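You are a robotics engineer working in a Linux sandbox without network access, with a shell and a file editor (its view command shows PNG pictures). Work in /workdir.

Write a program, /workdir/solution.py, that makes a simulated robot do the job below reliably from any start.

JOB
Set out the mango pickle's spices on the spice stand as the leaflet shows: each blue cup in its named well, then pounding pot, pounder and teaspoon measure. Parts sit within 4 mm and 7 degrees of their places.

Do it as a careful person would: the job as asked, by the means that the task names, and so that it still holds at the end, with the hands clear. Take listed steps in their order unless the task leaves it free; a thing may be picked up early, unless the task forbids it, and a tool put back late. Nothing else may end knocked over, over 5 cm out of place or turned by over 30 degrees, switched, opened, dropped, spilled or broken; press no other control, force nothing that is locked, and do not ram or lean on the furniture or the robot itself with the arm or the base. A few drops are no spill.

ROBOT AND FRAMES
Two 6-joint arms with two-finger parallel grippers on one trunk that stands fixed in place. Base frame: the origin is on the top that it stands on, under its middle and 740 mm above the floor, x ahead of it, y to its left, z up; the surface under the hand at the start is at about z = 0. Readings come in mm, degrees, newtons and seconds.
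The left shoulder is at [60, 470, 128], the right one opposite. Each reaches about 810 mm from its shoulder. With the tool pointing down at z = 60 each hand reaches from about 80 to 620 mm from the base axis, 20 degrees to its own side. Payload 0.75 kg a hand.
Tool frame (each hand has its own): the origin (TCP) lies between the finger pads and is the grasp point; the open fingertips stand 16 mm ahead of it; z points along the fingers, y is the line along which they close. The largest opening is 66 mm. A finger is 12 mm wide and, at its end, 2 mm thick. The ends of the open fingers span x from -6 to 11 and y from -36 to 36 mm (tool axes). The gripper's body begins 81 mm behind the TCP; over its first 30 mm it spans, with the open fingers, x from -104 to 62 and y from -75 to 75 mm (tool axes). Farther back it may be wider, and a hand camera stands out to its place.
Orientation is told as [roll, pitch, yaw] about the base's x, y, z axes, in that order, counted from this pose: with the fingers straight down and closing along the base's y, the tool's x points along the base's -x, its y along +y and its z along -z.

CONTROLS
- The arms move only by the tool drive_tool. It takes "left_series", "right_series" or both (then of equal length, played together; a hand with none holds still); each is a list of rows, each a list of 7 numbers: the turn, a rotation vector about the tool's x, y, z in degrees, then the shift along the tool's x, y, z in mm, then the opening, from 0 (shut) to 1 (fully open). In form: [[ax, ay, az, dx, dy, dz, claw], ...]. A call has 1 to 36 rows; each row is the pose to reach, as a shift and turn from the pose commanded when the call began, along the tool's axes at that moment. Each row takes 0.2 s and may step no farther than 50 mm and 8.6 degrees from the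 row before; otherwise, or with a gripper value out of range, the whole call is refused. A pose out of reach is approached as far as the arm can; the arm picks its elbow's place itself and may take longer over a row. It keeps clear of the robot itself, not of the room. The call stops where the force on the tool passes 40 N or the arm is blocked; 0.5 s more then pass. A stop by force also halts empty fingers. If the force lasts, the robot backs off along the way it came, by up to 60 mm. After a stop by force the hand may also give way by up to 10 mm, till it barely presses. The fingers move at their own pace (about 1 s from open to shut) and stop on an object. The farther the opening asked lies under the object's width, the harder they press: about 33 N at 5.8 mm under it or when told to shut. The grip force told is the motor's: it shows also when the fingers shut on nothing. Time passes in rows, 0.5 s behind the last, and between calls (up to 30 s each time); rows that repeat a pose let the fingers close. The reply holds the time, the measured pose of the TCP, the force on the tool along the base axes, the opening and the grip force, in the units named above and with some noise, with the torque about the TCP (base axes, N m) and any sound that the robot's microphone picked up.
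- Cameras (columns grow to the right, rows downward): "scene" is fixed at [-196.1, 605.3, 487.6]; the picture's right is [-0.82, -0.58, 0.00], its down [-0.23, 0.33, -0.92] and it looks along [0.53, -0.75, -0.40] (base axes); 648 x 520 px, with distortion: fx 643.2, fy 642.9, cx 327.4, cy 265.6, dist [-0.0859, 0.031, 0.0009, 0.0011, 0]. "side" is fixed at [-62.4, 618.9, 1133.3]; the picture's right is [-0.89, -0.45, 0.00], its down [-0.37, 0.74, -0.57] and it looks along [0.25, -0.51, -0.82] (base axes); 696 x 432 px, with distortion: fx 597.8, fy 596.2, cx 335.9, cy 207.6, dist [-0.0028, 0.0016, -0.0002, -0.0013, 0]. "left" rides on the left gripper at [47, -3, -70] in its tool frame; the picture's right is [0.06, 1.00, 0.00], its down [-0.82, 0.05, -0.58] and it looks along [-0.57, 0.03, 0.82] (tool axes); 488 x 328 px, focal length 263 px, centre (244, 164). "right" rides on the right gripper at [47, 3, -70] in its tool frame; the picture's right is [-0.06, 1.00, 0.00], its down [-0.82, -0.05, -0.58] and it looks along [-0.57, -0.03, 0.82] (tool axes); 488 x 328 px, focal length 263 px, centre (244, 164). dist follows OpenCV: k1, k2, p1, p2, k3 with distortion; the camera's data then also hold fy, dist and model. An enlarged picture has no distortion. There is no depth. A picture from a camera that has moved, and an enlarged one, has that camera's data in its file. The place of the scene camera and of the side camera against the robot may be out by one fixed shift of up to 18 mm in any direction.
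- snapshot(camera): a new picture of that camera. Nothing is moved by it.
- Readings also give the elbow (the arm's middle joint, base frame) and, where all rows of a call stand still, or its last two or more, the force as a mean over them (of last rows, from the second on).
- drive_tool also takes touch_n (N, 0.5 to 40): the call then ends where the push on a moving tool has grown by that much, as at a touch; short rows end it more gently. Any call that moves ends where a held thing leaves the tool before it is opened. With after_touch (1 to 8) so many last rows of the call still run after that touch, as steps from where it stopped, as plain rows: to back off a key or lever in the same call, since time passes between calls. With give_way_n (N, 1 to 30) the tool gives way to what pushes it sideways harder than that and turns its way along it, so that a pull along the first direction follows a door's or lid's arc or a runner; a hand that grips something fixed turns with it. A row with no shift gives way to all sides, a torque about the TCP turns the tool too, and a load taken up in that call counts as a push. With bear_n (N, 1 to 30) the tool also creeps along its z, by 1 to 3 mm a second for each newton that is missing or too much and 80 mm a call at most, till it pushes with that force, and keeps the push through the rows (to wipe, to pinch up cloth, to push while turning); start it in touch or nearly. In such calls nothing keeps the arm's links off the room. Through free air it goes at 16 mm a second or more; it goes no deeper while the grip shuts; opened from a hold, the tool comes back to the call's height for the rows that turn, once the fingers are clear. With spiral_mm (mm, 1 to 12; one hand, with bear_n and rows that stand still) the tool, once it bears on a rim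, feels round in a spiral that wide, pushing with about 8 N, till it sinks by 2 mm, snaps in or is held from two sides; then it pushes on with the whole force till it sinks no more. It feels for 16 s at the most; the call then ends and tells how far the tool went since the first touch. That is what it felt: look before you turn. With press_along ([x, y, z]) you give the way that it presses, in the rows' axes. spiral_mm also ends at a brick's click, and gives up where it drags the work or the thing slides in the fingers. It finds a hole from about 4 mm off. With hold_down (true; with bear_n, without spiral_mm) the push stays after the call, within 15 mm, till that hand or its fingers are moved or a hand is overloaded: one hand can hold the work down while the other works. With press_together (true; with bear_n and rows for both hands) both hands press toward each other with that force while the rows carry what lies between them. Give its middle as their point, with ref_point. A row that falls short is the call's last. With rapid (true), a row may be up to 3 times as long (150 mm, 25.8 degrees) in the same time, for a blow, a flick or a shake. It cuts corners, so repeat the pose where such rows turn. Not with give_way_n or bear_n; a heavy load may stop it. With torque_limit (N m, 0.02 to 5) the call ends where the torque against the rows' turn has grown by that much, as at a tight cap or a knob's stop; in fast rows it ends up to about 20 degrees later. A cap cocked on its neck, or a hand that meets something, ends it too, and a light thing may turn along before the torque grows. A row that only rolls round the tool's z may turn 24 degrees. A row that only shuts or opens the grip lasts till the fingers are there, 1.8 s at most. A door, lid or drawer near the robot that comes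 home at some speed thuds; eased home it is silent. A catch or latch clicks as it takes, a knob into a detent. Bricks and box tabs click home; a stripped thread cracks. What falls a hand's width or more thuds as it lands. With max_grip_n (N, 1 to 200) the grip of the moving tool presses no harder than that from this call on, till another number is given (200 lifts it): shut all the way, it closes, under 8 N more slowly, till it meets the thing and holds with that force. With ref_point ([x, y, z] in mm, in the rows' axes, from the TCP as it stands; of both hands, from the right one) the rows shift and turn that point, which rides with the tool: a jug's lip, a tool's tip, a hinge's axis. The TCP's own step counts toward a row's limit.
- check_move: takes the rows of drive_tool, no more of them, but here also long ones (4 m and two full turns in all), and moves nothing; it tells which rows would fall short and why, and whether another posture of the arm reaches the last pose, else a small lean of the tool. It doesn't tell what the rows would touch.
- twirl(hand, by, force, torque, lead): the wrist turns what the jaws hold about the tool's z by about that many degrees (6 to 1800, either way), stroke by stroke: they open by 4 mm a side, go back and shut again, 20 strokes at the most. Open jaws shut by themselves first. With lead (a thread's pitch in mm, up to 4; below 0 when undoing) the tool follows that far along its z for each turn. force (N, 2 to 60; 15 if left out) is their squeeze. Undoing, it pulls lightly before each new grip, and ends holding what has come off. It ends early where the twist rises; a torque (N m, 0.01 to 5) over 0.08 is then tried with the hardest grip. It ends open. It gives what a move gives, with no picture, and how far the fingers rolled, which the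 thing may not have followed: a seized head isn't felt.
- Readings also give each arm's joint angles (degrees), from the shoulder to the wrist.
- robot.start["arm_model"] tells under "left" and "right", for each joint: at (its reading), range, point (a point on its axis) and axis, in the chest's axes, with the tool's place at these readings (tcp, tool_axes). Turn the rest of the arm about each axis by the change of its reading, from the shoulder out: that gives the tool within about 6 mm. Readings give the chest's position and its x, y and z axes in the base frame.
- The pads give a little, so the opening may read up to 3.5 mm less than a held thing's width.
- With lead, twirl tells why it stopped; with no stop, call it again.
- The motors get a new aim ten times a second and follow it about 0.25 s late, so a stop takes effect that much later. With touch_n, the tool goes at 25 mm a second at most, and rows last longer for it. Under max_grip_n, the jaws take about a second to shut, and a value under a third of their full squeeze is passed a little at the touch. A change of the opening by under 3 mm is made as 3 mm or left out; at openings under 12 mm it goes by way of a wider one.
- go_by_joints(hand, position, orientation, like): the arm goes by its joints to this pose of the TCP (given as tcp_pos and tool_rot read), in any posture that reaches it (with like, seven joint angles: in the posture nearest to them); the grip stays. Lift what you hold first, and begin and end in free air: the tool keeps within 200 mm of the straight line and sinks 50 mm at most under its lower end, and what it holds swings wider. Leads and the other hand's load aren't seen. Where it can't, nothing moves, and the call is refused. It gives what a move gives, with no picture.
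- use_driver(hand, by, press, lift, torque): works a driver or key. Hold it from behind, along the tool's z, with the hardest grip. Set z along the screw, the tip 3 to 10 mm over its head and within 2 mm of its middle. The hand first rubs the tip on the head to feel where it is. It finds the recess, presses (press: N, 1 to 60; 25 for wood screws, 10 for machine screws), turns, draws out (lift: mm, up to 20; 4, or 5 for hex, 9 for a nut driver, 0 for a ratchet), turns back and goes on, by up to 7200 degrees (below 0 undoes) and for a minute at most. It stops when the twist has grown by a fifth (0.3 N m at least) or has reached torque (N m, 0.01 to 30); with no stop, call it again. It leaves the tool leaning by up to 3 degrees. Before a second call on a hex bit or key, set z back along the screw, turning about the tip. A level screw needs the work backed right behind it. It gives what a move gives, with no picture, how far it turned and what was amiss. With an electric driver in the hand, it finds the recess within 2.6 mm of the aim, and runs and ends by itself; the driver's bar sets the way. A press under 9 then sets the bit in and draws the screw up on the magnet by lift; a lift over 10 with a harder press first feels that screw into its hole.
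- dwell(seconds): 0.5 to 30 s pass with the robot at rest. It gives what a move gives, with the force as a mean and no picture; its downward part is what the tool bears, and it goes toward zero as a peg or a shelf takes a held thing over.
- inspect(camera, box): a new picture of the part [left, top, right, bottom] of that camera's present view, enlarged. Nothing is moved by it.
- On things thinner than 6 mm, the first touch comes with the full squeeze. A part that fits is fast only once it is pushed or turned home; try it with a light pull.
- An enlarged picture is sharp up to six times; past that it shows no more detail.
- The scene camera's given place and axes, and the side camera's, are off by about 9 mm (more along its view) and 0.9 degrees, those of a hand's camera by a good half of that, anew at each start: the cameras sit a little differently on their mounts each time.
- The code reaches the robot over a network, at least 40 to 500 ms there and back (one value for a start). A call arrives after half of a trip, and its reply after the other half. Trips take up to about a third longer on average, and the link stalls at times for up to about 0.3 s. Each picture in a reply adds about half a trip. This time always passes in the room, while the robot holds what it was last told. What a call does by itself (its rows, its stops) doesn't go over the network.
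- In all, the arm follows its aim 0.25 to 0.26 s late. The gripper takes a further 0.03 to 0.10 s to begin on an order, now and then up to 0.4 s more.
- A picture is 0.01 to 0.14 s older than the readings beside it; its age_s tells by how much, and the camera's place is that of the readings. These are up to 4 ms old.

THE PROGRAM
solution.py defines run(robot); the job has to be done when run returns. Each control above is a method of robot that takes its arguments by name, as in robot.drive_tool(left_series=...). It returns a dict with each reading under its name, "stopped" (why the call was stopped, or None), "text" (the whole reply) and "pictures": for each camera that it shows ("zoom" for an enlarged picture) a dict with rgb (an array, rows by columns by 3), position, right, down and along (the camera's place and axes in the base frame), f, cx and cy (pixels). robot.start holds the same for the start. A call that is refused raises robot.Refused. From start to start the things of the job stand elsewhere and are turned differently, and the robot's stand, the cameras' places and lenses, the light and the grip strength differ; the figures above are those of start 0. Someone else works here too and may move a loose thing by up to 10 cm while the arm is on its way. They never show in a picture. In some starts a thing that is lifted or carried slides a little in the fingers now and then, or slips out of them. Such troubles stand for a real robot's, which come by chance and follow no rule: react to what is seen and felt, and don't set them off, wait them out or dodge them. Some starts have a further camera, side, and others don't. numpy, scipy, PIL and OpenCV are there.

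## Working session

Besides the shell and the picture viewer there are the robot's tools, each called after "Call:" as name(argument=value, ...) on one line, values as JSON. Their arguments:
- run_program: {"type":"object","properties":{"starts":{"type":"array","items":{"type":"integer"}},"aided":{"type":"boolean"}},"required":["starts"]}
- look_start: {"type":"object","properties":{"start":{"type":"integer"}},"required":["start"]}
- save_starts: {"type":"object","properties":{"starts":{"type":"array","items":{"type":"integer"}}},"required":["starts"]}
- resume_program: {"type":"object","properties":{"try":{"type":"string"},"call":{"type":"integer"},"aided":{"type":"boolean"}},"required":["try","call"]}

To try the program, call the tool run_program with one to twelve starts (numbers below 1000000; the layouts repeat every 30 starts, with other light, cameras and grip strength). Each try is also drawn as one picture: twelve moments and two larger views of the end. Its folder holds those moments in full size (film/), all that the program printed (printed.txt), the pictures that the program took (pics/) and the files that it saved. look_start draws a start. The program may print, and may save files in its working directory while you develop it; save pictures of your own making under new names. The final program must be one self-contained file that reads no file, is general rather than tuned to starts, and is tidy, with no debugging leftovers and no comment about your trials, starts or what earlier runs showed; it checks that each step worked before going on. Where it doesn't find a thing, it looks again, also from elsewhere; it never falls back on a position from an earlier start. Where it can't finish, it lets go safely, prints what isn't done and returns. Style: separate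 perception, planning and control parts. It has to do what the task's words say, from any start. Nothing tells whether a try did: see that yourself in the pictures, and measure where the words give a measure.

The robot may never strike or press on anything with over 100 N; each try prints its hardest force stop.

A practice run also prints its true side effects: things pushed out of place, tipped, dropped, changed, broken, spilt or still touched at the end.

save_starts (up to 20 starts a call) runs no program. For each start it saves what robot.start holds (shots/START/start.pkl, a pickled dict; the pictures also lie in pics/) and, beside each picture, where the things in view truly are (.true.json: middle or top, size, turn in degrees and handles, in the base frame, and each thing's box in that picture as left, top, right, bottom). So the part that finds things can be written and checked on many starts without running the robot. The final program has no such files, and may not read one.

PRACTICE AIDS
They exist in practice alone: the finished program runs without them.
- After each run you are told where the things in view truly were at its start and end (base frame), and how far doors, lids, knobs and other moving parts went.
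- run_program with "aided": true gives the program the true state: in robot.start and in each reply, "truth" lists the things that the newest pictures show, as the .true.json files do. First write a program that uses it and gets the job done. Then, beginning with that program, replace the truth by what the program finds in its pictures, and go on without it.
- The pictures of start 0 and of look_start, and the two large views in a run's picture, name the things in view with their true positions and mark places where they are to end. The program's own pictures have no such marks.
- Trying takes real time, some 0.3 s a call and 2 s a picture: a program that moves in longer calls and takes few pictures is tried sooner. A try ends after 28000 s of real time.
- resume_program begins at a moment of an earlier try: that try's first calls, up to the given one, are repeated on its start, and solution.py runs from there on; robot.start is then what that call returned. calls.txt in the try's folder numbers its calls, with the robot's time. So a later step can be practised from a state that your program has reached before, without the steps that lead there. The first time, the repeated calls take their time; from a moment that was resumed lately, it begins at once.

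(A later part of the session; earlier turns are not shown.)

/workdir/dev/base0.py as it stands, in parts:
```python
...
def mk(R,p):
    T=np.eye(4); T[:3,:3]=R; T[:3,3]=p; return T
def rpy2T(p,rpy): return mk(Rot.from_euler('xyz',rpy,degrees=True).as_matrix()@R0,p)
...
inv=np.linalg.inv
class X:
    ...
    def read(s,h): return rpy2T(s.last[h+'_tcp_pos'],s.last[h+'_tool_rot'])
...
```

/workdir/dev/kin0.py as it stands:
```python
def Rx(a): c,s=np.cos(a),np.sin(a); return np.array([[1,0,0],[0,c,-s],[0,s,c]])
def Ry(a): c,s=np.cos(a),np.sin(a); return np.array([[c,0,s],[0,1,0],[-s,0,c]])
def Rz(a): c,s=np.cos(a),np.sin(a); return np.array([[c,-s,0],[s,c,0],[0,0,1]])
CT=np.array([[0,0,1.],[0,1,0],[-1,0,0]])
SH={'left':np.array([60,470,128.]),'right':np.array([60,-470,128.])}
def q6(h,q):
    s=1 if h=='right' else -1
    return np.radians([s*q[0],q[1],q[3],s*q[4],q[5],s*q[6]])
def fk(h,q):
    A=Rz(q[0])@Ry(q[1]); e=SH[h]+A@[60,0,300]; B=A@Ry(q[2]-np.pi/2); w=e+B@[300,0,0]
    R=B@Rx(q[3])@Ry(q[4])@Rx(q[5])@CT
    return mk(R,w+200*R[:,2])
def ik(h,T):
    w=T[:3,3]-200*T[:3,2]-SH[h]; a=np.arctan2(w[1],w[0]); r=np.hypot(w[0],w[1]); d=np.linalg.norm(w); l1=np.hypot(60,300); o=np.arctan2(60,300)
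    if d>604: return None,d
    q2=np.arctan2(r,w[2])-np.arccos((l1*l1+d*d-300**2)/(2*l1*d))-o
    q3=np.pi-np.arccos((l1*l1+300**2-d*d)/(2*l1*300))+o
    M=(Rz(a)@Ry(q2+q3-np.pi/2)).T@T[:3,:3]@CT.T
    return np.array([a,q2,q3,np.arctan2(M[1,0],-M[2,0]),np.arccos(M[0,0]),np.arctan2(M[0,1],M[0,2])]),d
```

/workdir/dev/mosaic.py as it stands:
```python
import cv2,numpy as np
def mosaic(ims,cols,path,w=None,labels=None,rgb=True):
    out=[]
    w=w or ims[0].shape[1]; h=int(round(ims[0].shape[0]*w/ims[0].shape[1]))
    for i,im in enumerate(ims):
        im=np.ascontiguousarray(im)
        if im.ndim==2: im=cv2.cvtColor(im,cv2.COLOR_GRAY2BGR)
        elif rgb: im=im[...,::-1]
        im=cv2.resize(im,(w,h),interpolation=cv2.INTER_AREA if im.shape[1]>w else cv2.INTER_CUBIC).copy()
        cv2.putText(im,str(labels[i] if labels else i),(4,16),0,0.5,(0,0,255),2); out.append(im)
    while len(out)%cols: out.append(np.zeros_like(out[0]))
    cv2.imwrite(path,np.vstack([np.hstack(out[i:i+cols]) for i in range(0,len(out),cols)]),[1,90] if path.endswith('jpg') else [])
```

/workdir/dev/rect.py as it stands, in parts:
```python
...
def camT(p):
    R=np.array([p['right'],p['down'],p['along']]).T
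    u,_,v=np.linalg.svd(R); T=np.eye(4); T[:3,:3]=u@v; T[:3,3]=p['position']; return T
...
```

View /workdir/view/a.jpg

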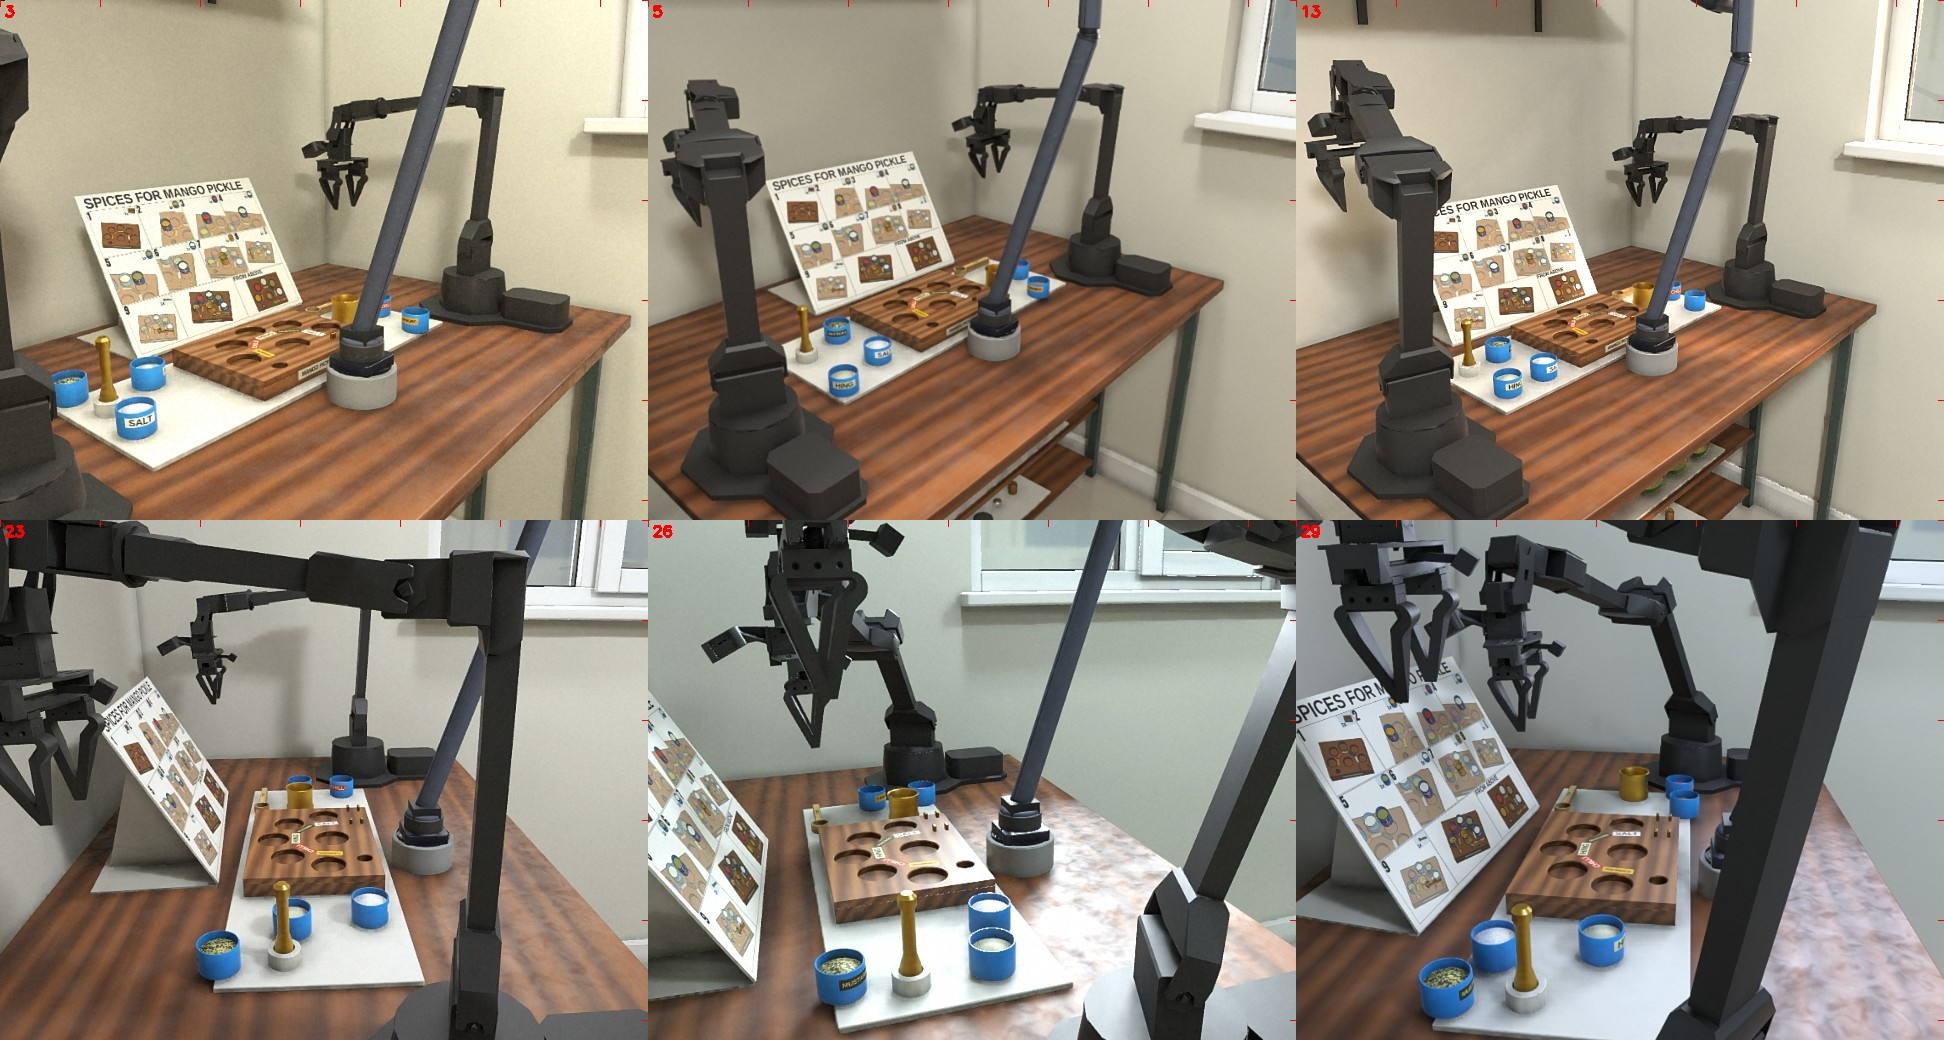

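```bash
cd /workdir/dev; python3 - <<'E'
import pickle,cv2,numpy as np
from rect import *
def ray(s,uv):
    p=pickle.load(open(f'../shots/{s}/start.pkl','rb'))['pictures']['scene']; T=camT(p)
    K=np.array([[p['f'],0,p['cx']],[0,p['fy'],p['cy']],[0,0,1]])
    x=cv2.undistortPoints(np.array([[uv]],float),K,p['dist'])[0,0]; d=T[:3,:3]@[x[0],x[1],1]
    return T[:3,3],d/np.linalg.norm(d)
def tri(o):
    A=np.zeros((3,3));b=np.zeros(3)
    for s,uv in o:
        c,d=ray(s,uv); M=np.eye(3)-np.outer(d,d); A+=M; b+=M@c
    return np.linalg.solve(A,b).round()
print('sill',tri([(3,(584,119)),(5,(1196-648,115)),(13,(1842-1296,143)),(26,(961-648,594-520)),(23,(413,620-520))]))
print('sill',tri([(3,(584,119)),(5,(1196-648,115)),(13,(1842-1296,143)),(26,(961-648,594-520))]))
print('table corner',tri([(3,(328,264)),(5,(975-648,214)),(13,(1631-1296,246)),(23,(145,759-520))]))
print('pole joint',tri([(5,(1088-648,37)),(13,(1740-1296,58))]), 'pole foot',tri([(3,(366,328)),(5,(1000-648,300)),(23,(426,804-520)),(26,(1018-648,800-520))]))
for s,uv in [(3,(328,100)),(5,(972-648,50)),(13,(1636-1296,80)),(23,(140,650-520))]: print(ray(s,uv))
print('wall corner',tri([(3,(328,100)),(23,(140,600-520))]))
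E
```

```text
sill [ -91. -623.  372.]
sill [ -97. -610.  377.]
table corner [ 662. -731.  -46.]
pole joint [ 200. -623.  550.] pole foot [ 1. -3. 95.]
(array([-484.5,  665.4,  368.7]), array([ 0.63774114, -0.76944441,  0.03523554]))
(array([-667.6,  863.1,  593.7]), array([ 0.64764208, -0.76071207, -0.04332302]))
(array([-696.3,  886.5,  554.2]), array([ 0.63094269, -0.77495861, -0.03674894]))
(array([206.4, 857.2, 426.3]), array([ 0.26627223, -0.95967664, -0.09011016]))
wall corner [ 614. -659.  420.]
```

```bash
cd /workdir/dev; python3 - <<'E'
import pickle,cv2,numpy as np
from mosaic import *
ims=[];lab=[]
for s in (0,2):
  L=pickle.load(open(f'../runs/005_start{s}/log.pkl','rb'))['log']
  F=[l for l in L if l['tag']=='finger']
  for l in (F[0],F[2],F[4],F[6]) if s==0 else (F[0],F[6]):
    ims.append(cv2.resize(l['pic']['rgb'],None,fx=2,fy=2,interpolation=cv2.INTER_CUBIC)); lab.append(f"{s} {l['cam']} {l['read'][l['cam']+'_gripper_width']}")
mosaic(ims,2,'../view/a.jpg',976,lab)
E
```

```text
(no output)
```

View /workdir/view/a.jpg

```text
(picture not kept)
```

```bash
cd /workdir/dev; cat > fit0.py <<'E'
import pickle,cv2,numpy as np
from scipy.spatial.transform import Rotation as Rot
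from mosaic import *
from rect import camT
exec(open('base0.py').read()); exec(open('kin0.py').read())
def proj(p,T,P):
    c=(P-T[:3,3])@T[:3,:3]; z=np.maximum(c[...,2],1e-3)
    return np.stack([p['cx']-.5+p['f']*c[...,0]/z,p['cy']-.5+p['f']*c[...,1]/z],-1)
def tw(x): return mk(Rot.from_rotvec(x[:3]).as_matrix(),x[3:])
def fmask(rgb):
    m=((rgb.max(2)<95)&(rgb.max(2).astype(int)-rgb.min(2)<22)).astype(np.uint8)
    m=cv2.morphologyEx(m,cv2.MORPH_OPEN,np.ones((9,9),np.uint8))
    n,lab,st,_=cv2.connectedComponentsWithStats(m); out=np.zeros_like(m)
    for i in range(1,n):
        if st[i,4]>3000: out[lab==i]=1
    return cv2.dilate(out,np.ones((13,13),np.uint8))==0
G=dict(cx=-32.,R=96.,ang=42.5,LR=59.5,Ll=40.5,Lw=13.3,rw=26.5,rp=29.3,hx=-78.7,hy=78.2,rh=12.9,top=34.)
COL=np.array([[235,195,70],[205,80,60],[225,222,180],[70,65,45],[235,235,235]],float); WOOD=np.array([160,100,60.]); BOARD=np.array([215,215,212.])
def seg(a,b,d=3.):
    a=np.array(a,float);b=np.array(b,float);L=np.linalg.norm(b-a); n=max(2,int(round(L/d))); t=(np.arange(n)+.5)/n
    return a+t[:,None]*(b-a),np.tile((b-a)/L,(n,1))
def circ(c,r,n=48):
    a=np.arange(n)*2*np.pi/n; u=np.c_[np.cos(a),np.sin(a),0*a]
    return np.array(c)+r*u,np.c_[-u[:,1],u[:,0],0*a]
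def lab_corners(g,k):
    a=np.radians(g['ang']*(2-k)); u=np.array([np.cos(a),np.sin(a),0]); v=np.array([-u[1],u[0],0]); c=np.array([g['cx'],0,0])+g['LR']*u
    return [c+i*u*g['Lw']/2+j*v*g['Ll']/2 for i,j in((-1,-1),(1,-1),(1,1),(-1,1))]
def model(g,cam):
    parts=[]
    for k in range(5):
        C=lab_corners(g,k)
        for i in range(4):
            a,b=C[i],C[(i+1)%4]; n=4 if i%2==0 else 13; t=(np.arange(n)+1)/(n+1)
            parts.append((a+t[:,None]*(b-a),np.tile((b-a)/np.linalg.norm(b-a),(n,1)),WOOD-COL[k],f'L{k}'))
        a=np.radians(g['ang']*(2-k)); parts.append((*circ([g['cx']+g['R']*np.cos(a),g['R']*np.sin(a),0],g['rw']),np.zeros(3),f'W{k}'))
    parts.append((*circ([g['cx'],0,0],g['rp']),np.zeros(3),'P')); parts.append((*circ([g['hx'],g['hy'],0],g['rh'],24),np.zeros(3),'H'))
    C=np.array([(-102,-134,0),(102,-134,0),(102,134,0),(-102,134,0)],float)
    for i in range(4):
        a,b=C[i],C[(i+1)%4]; out=np.cross(b-a,[0,0,1])
        if out@(cam-a)>0: parts.append((*seg(a+[0,0,8-g['top']],b+[0,0,8-g['top']],6),BOARD-WOOD,'B'))
        elif i!=1: parts.append((*seg(a,b,6),BOARD-WOOD,'T'))
    return np.vstack([p[0] for p in parts]),np.vstack([p[1] for p in parts]),np.vstack([np.tile(p[2],(len(p[0]),1)) for p in parts]),np.concatenate([[p[3]]*len(p[0]) for p in parts])
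def search(p,img,ok,T,P,Tn,E,R):
    uv=proj(p,T,P); t=proj(p,T,P+Tn*.1)-uv; t/=np.linalg.norm(t,axis=1)[:,None]+1e-12; n=np.c_[-t[:,1],t[:,0]]
    s=np.arange(-R-1,R+1.01,.5); q=(uv[:,None]+s[None,:,None]*n[:,None]).astype(np.float32)
    prof=sum(cv2.remap(img,q[...,0]+np.float32(k*t[:,:1]),q[...,1]+np.float32(k*t[:,1:]),cv2.INTER_LINEAR,borderMode=cv2.BORDER_REPLICATE) for k in(-1,0,1))/3
    good=cv2.remap(ok.astype(np.uint8),q[...,0],q[...,1],cv2.INTER_NEAREST).all(1)&((P-T[:3,3])@T[:3,2]>10)
    g=prof[:,2:]-prof[:,:-2]; en=np.linalg.norm(E,axis=1)
    sc=np.where(en[:,None]>0,np.einsum('nsc,nc->ns',g,E/(en[:,None]+1e-9)),np.linalg.norm(g,axis=2)); s=s[1:-1]
    k=np.argmax((sc*np.exp(-.5*(s/R)**2))[:,1:-1],1)+1; i=np.arange(len(P))
    for _ in range(2): k=np.clip(k+(sc[i,k+1]>sc[i,k])*1-(sc[i,k-1]>sc[i,k])*1,1,len(s)-2)
    a,b,c=sc[i,k-1],sc[i,k],sc[i,k+1]; good&=(b>=a)&(b>=c)&(b>6)
    d=s[k]+.5*np.clip(.5*(a-c)/np.minimum(a-2*b+c,-1e-6),-1,1)
    return uv+d[:,None]*n,n,np.where(good,np.clip(b/25,0,1),0)
def refine(p,T,g=G,ranges=(8,5,3,2,2),T0=None):
    img=cv2.GaussianBlur(p['rgb'].astype(np.float32),(0,0),.6); ok=fmask(p['rgb']); ok[:2]=ok[-2:]=False; ok[:,:2]=ok[:,-2:]=False
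    for R in ranges:
        P,Tn,E,tag=model(g,T[:3,3]); f,n,w=search(p,img,ok,T,P,Tn,E,R); w=w*np.where(np.abs(E).sum(1)>0,1,.25)
        for it in range(4):
            res=lambda T:((proj(p,T,P)-f)*n).sum(1)
            r=res(T); J=np.stack([(res(T@tw(e*1e-5))-r)/1e-5 for e in np.eye(6)],1)
            W=w/(1+(r/(.2*R))**2); H=J.T@(W[:,None]*J)+np.diag([100]*3+[.01]*3)
            T=T@tw(-np.linalg.solve(H,J.T@(W*r)))
    r=res(T); return T,dict(P=P,f=f,n=n,w=w,r=r,tag=tag,H=H,ok=ok)
def template(res):
    im=np.zeros((int(260/res),int(330/res),3),np.float32)+BOARD.astype(np.float32); px=lambda P:np.round(16*(np.array(P)[...,[1,0]]/res+np.array(im.shape[1::-1])/2-.5)).astype(np.int32)
    im[:int(10/res)]=WOOD; im[-int(10/res):]=WOOD
    cv2.fillConvexPoly(im,px([(-102,-134),(102,-134),(102,134),(-102,134)]),WOOD.tolist(),8,4)
    for k in range(5): cv2.fillConvexPoly(im,px(lab_corners(G,k)),COL[k].tolist(),8,4)
    return im
def feat(im,m,res):
    l=np.log(im+10); f=np.dstack([l.mean(2),2*(l[...,0]-l[...,1]),2*(l[...,1]-l[...,2])]).astype(np.float32); m=m.astype(np.float32)[...,None]
    b=lambda a,s:cv2.GaussianBlur(a,(0,0),s/res).reshape(a.shape)
    return (b(f*m,2.5)/(b(m,2.5)+1e-4)-b(f*m,9)/(b(m,9)+1e-4))*m
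def coarse(p,T,res=2.):
    xs=np.arange(-170,170,res)+res/2; ys=np.arange(-204,204,res)+res/2; X,Y=np.meshgrid(xs,ys,indexing='ij')
    uv=proj(p,T,np.stack([X,Y,0*X],-1)).astype(np.float32)
    o=cv2.remap(cv2.GaussianBlur(p['rgb'].astype(np.float32),(0,0),.8),uv[...,0],uv[...,1],cv2.INTER_LINEAR); m=cv2.remap(fmask(p['rgb']).astype(np.uint8),uv[...,0],uv[...,1],cv2.INTER_NEAREST)
    F=np.tanh(feat(o,m,res)*4); t=template(res); best=(-1e9,)
    for a in range(-9,10,3):
        tt=cv2.warpAffine(t,cv2.getRotationMatrix2D((t.shape[1]/2-.5,t.shape[0]/2-.5),a,1),t.shape[1::-1],borderMode=cv2.BORDER_REPLICATE)
        Ft=np.tanh(feat(tt,np.ones(tt.shape[:2]),res)*4); sc=cv2.matchTemplate(F,Ft,cv2.TM_CCORR); i,j=np.unravel_index(sc.argmax(),sc.shape)
        if sc[i,j]>best[0]: best=(sc[i,j],a,xs[i]-res/2+t.shape[0]*res/2,ys[j]-res/2+t.shape[1]*res/2)
    return inv(mk(Rz(np.radians(best[1])),[best[2],best[3],0]))@T
def draw(p,T,info):
    im=cv2.resize(p['rgb'],None,fx=2,fy=2); uv=(proj(p,T,info['P'])+.5)*2-.5
    for u,w,r in zip(uv,info['w'],info['r']):
        if abs(u).max()<2000: cv2.circle(im,tuple(np.round(u).astype(int)),2,(0,255,0) if w>0 and abs(r)<.7 else (0,0,255),-1)
    return im
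if __name__=='__main__':
    out={}; ims=[];lab=[]
    for s in (0,2,4,8):
        D=pickle.load(open(f'../runs/005_start{s}/log.pkl','rb')); c=np.array([t for t in D['start']['truth'] if t['name']=='brass pounder'][0]['centre'][:2])-[40,285]
        S=mk(np.eye(3),[*c,G['top']]); out[s]=[]
        for i,l in enumerate(D['log']):
            if l['tag']!='stand': continue
            p=l['pic']; T0=inv(S)@camT(p); T,info=refine(p,coarse(p,T0),ranges=(10,8,5,3,2,2))
            good=(info['w']>0)&(abs(info['r'])<.7); fr=good.sum()/max(1,(info['w']>0).sum())
            out[s].append(dict(i=i,hand=l['cam'],T=T,T0=T0,S=S,n=good.sum(),fr=fr,read=l['read'],cmd=l['cmd'],H=info['H']))
            if i%20==0: ims.append(draw(p,T,info)); lab.append(f'{s} {i} {good.sum()} {fr:.2f}')
        print(s,[(int(o['n']),round(float(o['fr']),2)) for o in out[s]][:20], np.mean([o['fr']>.7 for o in out[s]]))
    pickle.dump(out,open('poses.pkl','wb')); mosaic(ims,4,'../view/a.jpg',488,lab)
E
time python3 fit0.py
```

```text
0 [(99, 0.58), (267, 0.59), (325, 0.75), (331, 0.63), (305, 0.61), (73, 0.35), (71, 0.46), (103, 0.36), (120, 0.48), (303, 0.77), (348, 0.63), (100, 0.87), (122, 0.49), (202, 0.72), (117, 0.42), (352, 0.67), (227, 0.77), (356, 0.72), (297, 0.62), (212, 0.62)] 0.20833333333333334
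2 [(263, 0.7), (232, 0.63), (302, 0.63), (50, 0.42), (328, 0.63), (187, 0.68), (328, 0.61), (272, 0.71), (278, 0.67), (96, 0.48), (267, 0.56), (287, 0.72), (263, 0.66), (235, 0.67), (226, 0.49), (234, 0.69), (130, 0.73), (292, 0.72), (29, 0.71), (205, 0.75)] 0.4166666666666667
4 [(274, 0.69), (266, 0.58), (295, 0.69), (306, 0.68), (288, 0.59), (247, 0.69), (78, 0.48), (287, 0.6), (305, 0.68), (304, 0.61), (302, 0.64), (260, 0.62), (288, 0.56), (65, 0.41), (317, 0.72), (71, 0.42), (304, 0.71), (109, 0.54), (287, 0.6), (337, 0.61)] 0.06944444444444445
8 [(150, 0.45), (37, 0.46), (125, 0.47), (114, 0.47), (153, 0.65), (349, 0.65), (70, 0.45), (309, 0.65), (122, 0.47), (308, 0.69), (300, 0.64), (29, 0.57), (118, 0.52), (267, 0.7), (294, 0.71), (330, 0.71), (283, 0.7), (17, 0.52), (273, 0.69), (168, 0.52)] 0.09722222222222222
real	0m27.179s
user	0m26.860s
sys	0m0.667s
```

View /workdir/view/a.jpg

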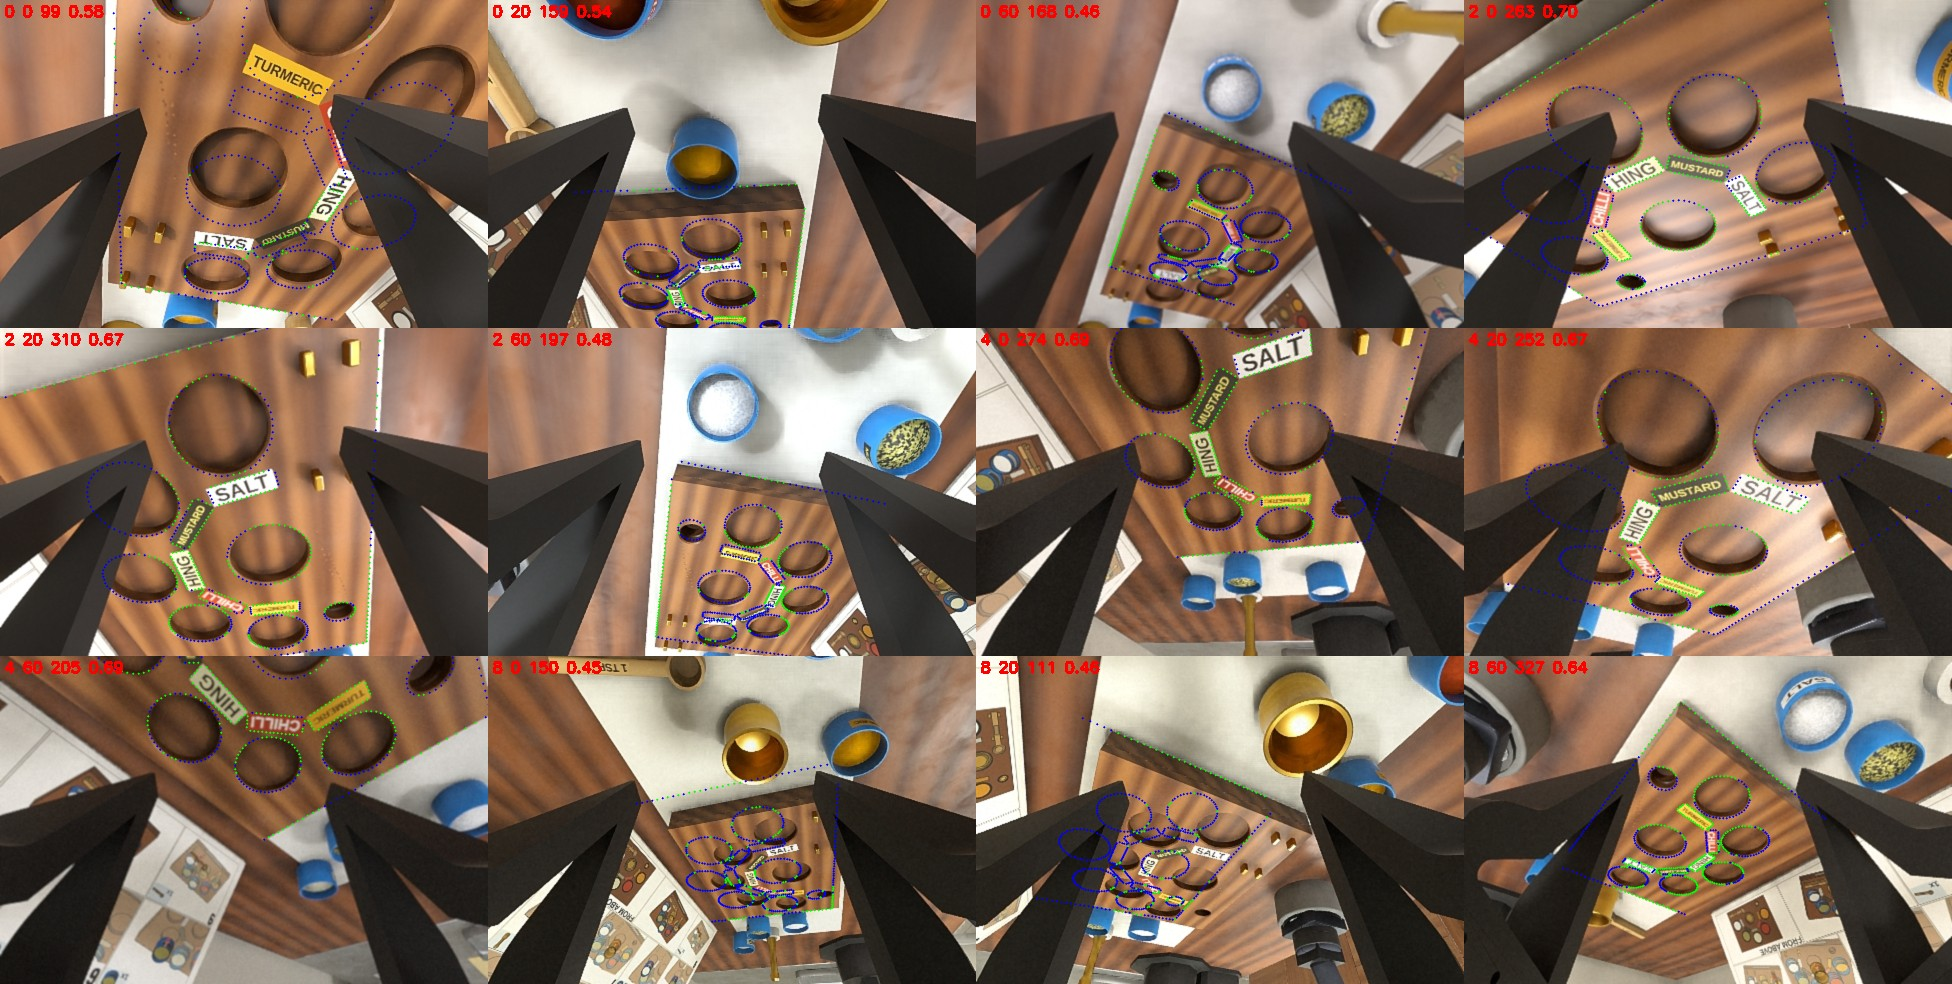

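```bash
cd /workdir/dev; cat > fit1.py <<'E'
from fit0 import *
from scipy.optimize import least_squares
np.set_printoptions(linewidth=200,suppress=True,precision=2)
def score(info):
    L=np.char.startswith(info['tag'],'L')&(info['w']>0); g=L&(abs(info['r'])<.8)
    return g.sum(),g.sum()/max(L.sum(),1)
def multi(p,T0):
    best=None
    for ax,ay in [(0,0),(4,0),(-4,0),(0,4),(0,-4),(4,4),(-4,4),(4,-4),(-4,-4)]:
        T1=T0.copy(); T1[:3,:3]=Rot.from_rotvec([ax,ay,0],degrees=True).as_matrix()@T0[:3,:3]
        T,info=refine(p,coarse(p,T1),ranges=(10,8,5,3,2,2)); n,fr=score(info)
        if best is None or n*fr>best[0]: best=(n*fr,T,info,n,fr)
        if fr>.85 and n>70: break
    return best[1:]
if __name__=='__main__':
    out=pickle.load(open('poses.pkl','rb'))
    for s in out:
        D=pickle.load(open(f'../runs/005_start{s}/log.pkl','rb'))
        for o in out[s]:
            p=D['log'][o['i']]['pic']; o['T'],o['info'],o['n'],o['fr']=multi(p,o['T0']); o['info'].pop('ok'); o['p']={k:p[k] for k in('f','cx','cy')}
        print(s,np.mean([o['fr']>.75 and o['n']>60 for o in out[s]]),np.sort([o['fr'] for o in out[s]])[::6])
    pickle.dump(out,open('poses1.pkl','wb'))
    for o in out[0]:
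        if o['fr']>.75 and o['n']>60:
            h=o['hand']; r=o['read']; Tr=rpy2T(r[h+'_tcp_pos'],r[h+'_tool_rot']); C=inv(Tr)@o['S']@o['T0']; Tt=o['S']@o['T']@inv(C)
            print(h[0],np.array(r[h+'_joint angles']).round(),(Tt[:3,3]-Tr[:3,3]).round(1),Rot.from_matrix(Tt[:3,:3]@Tr[:3,:3].T).as_rotvec(degrees=True).round(1),np.degrees(ik(h,Tt)[0]-ik(h,Tr)[0]).round(1)) if o['i']%2==0 else 0
E
time python3 fit1.py
```

```text
0 0.8472222222222222 [0.53 0.76 0.8  0.82 0.83 0.85 0.87 0.88 0.88 0.9  0.91 0.92]
2 0.9166666666666666 [0.57 0.83 0.85 0.86 0.87 0.89 0.9  0.91 0.92 0.93 0.95 0.96]
4 0.8472222222222222 [0.55 0.73 0.78 0.81 0.85 0.86 0.87 0.88 0.89 0.92 0.93 0.94]
8 0.875 [0.56 0.74 0.83 0.85 0.86 0.87 0.88 0.88 0.89 0.91 0.92 0.95]
r [ 62.  32.   0.  71.   0.  79. 134.] [-1.2  3.8 -4.8] [ 2.4 -0.7  2.5] [ 0.1 -1.   2.6  0.6 -4.1 -2.5]
r [ 50.  19.   0.  81.   0.  81. -65.] [-6.5  8.9 -2.5] [2.7 0.7 2.5] [ 0.4 -0.5  1.3  2.3 -2.4 -2.6]
r [ 40.  14.   0.  87.  -0.  80. -61.] [-3.9  9.9 -8.2] [3.8 0.4 2.8] [-0.1 -0.4  2.2  3.2 -3.8 -3.7]
r [ 46.   9.   0.  92.   9.  76. -60.] [-5.1  9.1  1.4] [ 2.7 -0.   2.4] [ 0.4 -0.5  0.7  2.2 -1.8 -2.7]
r [ 55.   5.   0.  92.   3.  75. -15.] [-4.1 11.3 -1.1] [ 3.3 -0.2  2.6] [ 0.4 -0.3  1.   2.2 -3.4 -2.8]
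r [ 39. -20.   0. 120.   0.  81. -41.] [-4.9 10.6 -5.6] [ 3.5 -0.3  2.7] [ 0.6 -0.9  1.9  2.6 -3.4 -2.6]
r [ 47.  -4.   0. 107.  -0.  80. -27.] [-4.7 10.9 -5.5] [ 3.7 -0.   2.5] [ 0.4 -0.6  1.8  2.5 -3.9 -2.8]
r [ 32.  -2.   0. 106.  -0.  78. -63.] [-3.2  4.7  0.8] [ 2.6 -0.1  2.7] [-0.3 -1.   1.   2.1 -1.4 -3.5]
r [ 61.  23.   0.  81.   0.  78. -10.] [-5.  12.8 -4. ] [3.3 0.8 2.4] [ 0.3  0.2  0.5  2.3 -3.2 -2.8]
r [ 29.   4.   0. 103.  -0.  74. -77.] [-2.2  4.4 -1.8] [ 2.5 -0.2  2.7] [-0.4 -0.7  1.3  2.2 -1.9 -3.8]
r [ 34. -12.   0. 125.  -0.  68. -53.] [-4.1  9.3 -5.5] [ 3.2 -0.6  2.3] [ 0.4 -0.6  1.8  2.6 -3.4 -3. ]
r [ 56.  26.   0.  65.   0.  90. 137.] [-0.6  0.8 -3.7] [ 3.  -0.5  2.8] [-0.4 -2.   4.   1.2 -4.7 -3.3]
r [ 59.  24.   0.  75.   0.  82. 106.] [-0.2  3.9 -3.8] [ 3.5 -1.   2.9] [-0.2 -1.6  3.3  1.  -5.2 -3.2]
r [ 35. -16.   0. 122.  -0.  75. -42.] [-3.9  9.9 -5.7] [ 3.4 -0.5  2.5] [ 0.4 -0.8  1.9  2.6 -3.4 -2.9]
r [61. 32.  0. 52.  0. 98. 87.] [-1.   7.5 -5.4] [ 2.6 -1.1  3. ] [ 0.4 -1.1  2.9  0.3 -4.6 -2.6]
r [59. 18.  0. 83.  4. 94. 17.] [-4.7 10.8 -8.5] [4.7 0.  2.2] [ 0.4 -0.9  2.5  1.9 -5.4 -2.8]
r [ 35.   2.   0. 106.  -0.  73. -70.] [ -7.   12.6 -12.2] [ 4.  -0.8  2. ] [ 0.7 -0.7  3.4  3.  -5.5 -2.3]
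r [57. 18.  0. 82.  0. 82.  4.] [-4.  12.1 -3.5] [ 3.3 -0.   2.3] [ 0.5 -0.2  1.   1.8 -3.5 -2.2]
l [ 47.  -0.   0. 103.  -0.  78. -54.] [10.2 13.  -4.7] [2.7 0.1 1.7] [ 1.7  1.1 -0.3  1.8  1.2 -0.5]
l [ 32.   9.   0.  92.  10.  80. -90.] [16.9 14.1  1.9] [3.3 1.8 0.6] [ 2.   3.3 -5.1  2.1  5.1  0.3]
l [ 50.   5.   0.  92.  -0.  85. -50.] [10.8 12.  -4.6] [ 2.9 -0.2  1.8] [ 1.4  1.1 -0.4  2.   1.4 -0.7]
l [ 52.  23.   0.  72.  -0.  86. -62.] [ 15.   7. -10.] [2.1 0.7 1.4] [ 1.6  2.7 -2.3  0.8  1.8  0.1]
l [ 45.  22.   0.  73.  -0.  86. -71.] [ 12.2   4.7 -12. ] [1.9 0.7 1.5] [ 1.1  2.8 -2.   0.8  1.  -0.5]
l [ 57.  27.   0.  65.  -0.  89. -50.] [13.4  9.4 -7.1] [ 2.5 -0.3  1.9] [ 1.3  1.6 -1.2  1.6  1.6 -0.7]
l [ 60.  15.   0.  85.   0.  82. -23.] [11.4 13.5 -5.3] [ 2.8 -0.8  1.7] [ 1.3  0.4  0.5  2.1  1.1 -0.8]
l [62.  9.  0. 88.  0. 85. -9.] [11.9 14.5 -5.3] [ 3.  -0.5  1.7] [ 1.6  0.4  0.6  1.9  1.4 -0.3]
l [ 54.   7.   0.  94.  -0.  80. -34.] [10.3 13.1 -2.8] [ 3.3 -0.7  1.6] [ 1.1  0.8 -0.3  2.6  1.8 -1. ]
l [ 50.  34.   0.  49.   0.  98. -50.] [12.1  9.2 -7.4] [2.5 0.3 2. ] [ 1.2  2.3 -2.5  1.4  2.3 -0.6]
l [71. 25.  0. 69. -6. 79. 38.] [ 5.6 15.5 -1.6] [ 3.6 -0.6  2.2] [ 0.5 -0.2  0.5  1.8  3.  -1.6]
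l [ 50.  14.   0.  86.  -0.  82. -47.] [ 16.8   6.6 -13.2] [1.9 0.9 0.9] [ 2.   3.  -1.7  0.6  0.7  1. ]
l [ 46.  17.   0.  81.  -0.  84. -54.] [11.  12.5  0.4] [ 3.4 -0.   1.8] [ 1.1  1.4 -2.1  2.4  3.1 -0.9]
l [ 60.  37.   0.  49.   0.  95. -13.] [12.2 13.7 -3.3] [ 3.2 -0.1  1.8] [ 1.3  1.1 -1.3  1.7  2.8 -0.4]
l [ 57.   8.   0.  92.  -0.  82. -27.] [10.1 13.5 -5. ] [ 3.  -1.1  1.7] [ 1.   0.4  0.6  2.5  1.  -1.1]
real	1m55.391s
user	1m54.928s
sys	0m1.670s
```

```bash
cd /workdir/dev; cat > fit2.py <<'E'
from fit1 import *
import fit0,sys
out=pickle.load(open('poses1.pkl','rb'))
Ds={s:pickle.load(open(f'../runs/005_start{s}/log.pkl','rb'))['log'] for s in out}
V=[(Ds[s][o['i']]['pic'],o) for s in out for o in out[s] if o['fr']>.8 and o['n']>90]
print(len(V))
g=dict(G); g['fs']=1.; keys=list(g)
def pp(p,g): return dict(p,f=p['f']*g['fs'])
for it in range(4):
    A=np.zeros((len(keys),)*2); b=np.zeros(len(keys)); rs={}
    for p,o in V:
        T,info=refine(pp(p,g),o['T'],g,ranges=(3,2)); o['T']=T; P,Tn,E,tag=model(g,T[:3,3])
        if len(P)!=len(info['P']): continue
        f,n,w=info['f'],info['n'],info['w']; res=lambda T,P,g:((proj(pp(p,g),T,P)-f)*n).sum(1)
        r=res(T,P,g); W=w/(1+(r/.5)**2)*np.where(np.abs(E).sum(1)>0,1,.25)
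        J=np.stack([(res(T@tw(e*1e-5),P,g)-r)/1e-5 for e in np.eye(6)],1)
        K=np.stack([(res(T,model(dict(g,**{k:g[k]+1e-4}),T[:3,3])[0],dict(g,**{k:g[k]+1e-4}))-r)/1e-4 for k in keys],1)
        K-=J@np.linalg.solve(J.T@(W[:,None]*J),J.T@(W[:,None]*K)); A+=K.T@(W[:,None]*K); b+=K.T@(W*r)
        for t in set(tag): rs.setdefault(t,[]).extend(r[(tag==t)&(w>0)])
    d=-1.5*np.linalg.solve(A,b)
    for k,x in zip(keys,d): g[k]+=x
    print({k:round(float(v),3) for k,v in g.items()})
print({str(t):(round(float(np.median(v)),2),round(float(np.median(np.abs(v))),2)) for t,v in sorted(rs.items())})
pickle.dump(g,open('g.pkl','wb'))
E
time python3 fit2.py
```

```text
223
{'cx': -32.232, 'R': 95.892, 'ang': 42.071, 'LR': 59.332, 'Ll': 40.734, 'Lw': 13.408, 'rw': 26.227, 'rp': 28.918, 'hx': -78.597, 'hy': 78.309, 'rh': 12.476, 'top': 35.873, 'fs': 0.996}
{'cx': -32.14, 'R': 95.754, 'ang': 42.041, 'LR': 59.27, 'Ll': 40.549, 'Lw': 13.356, 'rw': 26.214, 'rp': 28.79, 'hx': -78.543, 'hy': 78.261, 'rh': 12.327, 'top': 38.613, 'fs': 0.994}
{'cx': -32.099, 'R': 95.592, 'ang': 42.026, 'LR': 59.234, 'Ll': 40.507, 'Lw': 13.348, 'rw': 26.17, 'rp': 28.709, 'hx': -78.469, 'hy': 78.197, 'rh': 12.272, 'top': 38.42, 'fs': 0.994}
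{'cx': -32.097, 'R': 95.526, 'ang': 42.02, 'LR': 59.229, 'Ll': 40.498, 'Lw': 13.342, 'rw': 26.136, 'rp': 28.663, 'hx': -78.458, 'hy': 78.169, 'rh': 12.245, 'top': 38.414, 'fs': 0.994}
{'B': (0.01, 0.11), 'H': (0.1, 0.42), 'L0': (-0.01, 0.1), 'L1': (-0.3, 0.36), 'L2': (-0.04, 0.11), 'L3': (0.18, 0.24), 'L4': (-0.14, 0.18), 'P': (0.29, 0.66), 'T': (0.0, 0.12), 'W0': (0.06, 0.67), 'W1': (0.15, 0.59), 'W2': (0.19, 0.58), 'W3': (0.2, 0.56), 'W4': (-0.01, 0.59)}
real	0m33.728s
user	0m33.321s
sys	0m0.949s
```

```bash
cd /workdir/dev; sed -i "s/^G=dict(.*/G=dict(cx=-32.,R=95.8,ang=42.,LR=59.3,Ll=40.4,Lw=13.3,rw=26.1,rp=28.7,hx=-78.3,hy=78.1,rh=12.3,top=38.)/" fit0.py
python3 - <<'E'
s=open('fit0.py').read()
s=s.replace("    g=prof[:,2:]-prof[:,:-2];","    if GAM!=1:\n        m=np.maximum(prof.mean(1,keepdims=True),20); prof=m*(prof/m)**GAM/GAM\n    g=prof[:,2:]-prof[:,:-2];").replace("def search(","import os\nGAM=float(os.environ.get('GAM',1))\ndef search(")
open('fit0.py','w').write(s)
E
GAM=2.2 python3 fit2.py | tail -2 & GAM=1.5 python3 fit2.py | tail -2; wait
```

```text
{'cx': -31.995, 'R': 95.437, 'ang': 42.026, 'LR': 59.14, 'Ll': 40.202, 'Lw': 13.143, 'rw': 26.36, 'rp': 28.879, 'hx': -78.233, 'hy': 78.136, 'rh': 12.767, 'top': 38.683, 'fs': 0.996}
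{'B': (0.01, 0.11), 'H': (-0.0, 0.31), 'L0': (0.03, 0.09), 'L1': (-0.25, 0.39), 'L2': (0.04, 0.1), 'L3': (-0.04, 0.09), 'L4': (-0.07, 0.13), 'P': (0.09, 0.39), 'T': (-0.01, 0.11), 'W0': (-0.1, 0.58), 'W1': (0.03, 0.44), 'W2': (0.08, 0.41), 'W3': (0.09, 0.4), 'W4': (-0.11, 0.49)}
{'cx': -32.045, 'R': 95.444, 'ang': 42.021, 'LR': 59.192, 'Ll': 40.363, 'Lw': 13.249, 'rw': 26.204, 'rp': 28.748, 'hx': -78.371, 'hy': 78.172, 'rh': 12.512, 'top': 38.544, 'fs': 0.995}
{'B': (0.01, 0.11), 'H': (0.03, 0.36), 'L0': (0.01, 0.09), 'L1': (-0.29, 0.37), 'L2': (-0.0, 0.1), 'L3': (0.08, 0.15), 'L4': (-0.11, 0.16), 'P': (0.14, 0.52), 'T': (-0.0, 0.11), 'W0': (-0.04, 0.6), 'W1': (0.07, 0.51), 'W2': (0.12, 0.49), 'W3': (0.12, 0.47), 'W4': (-0.07, 0.51)}
```

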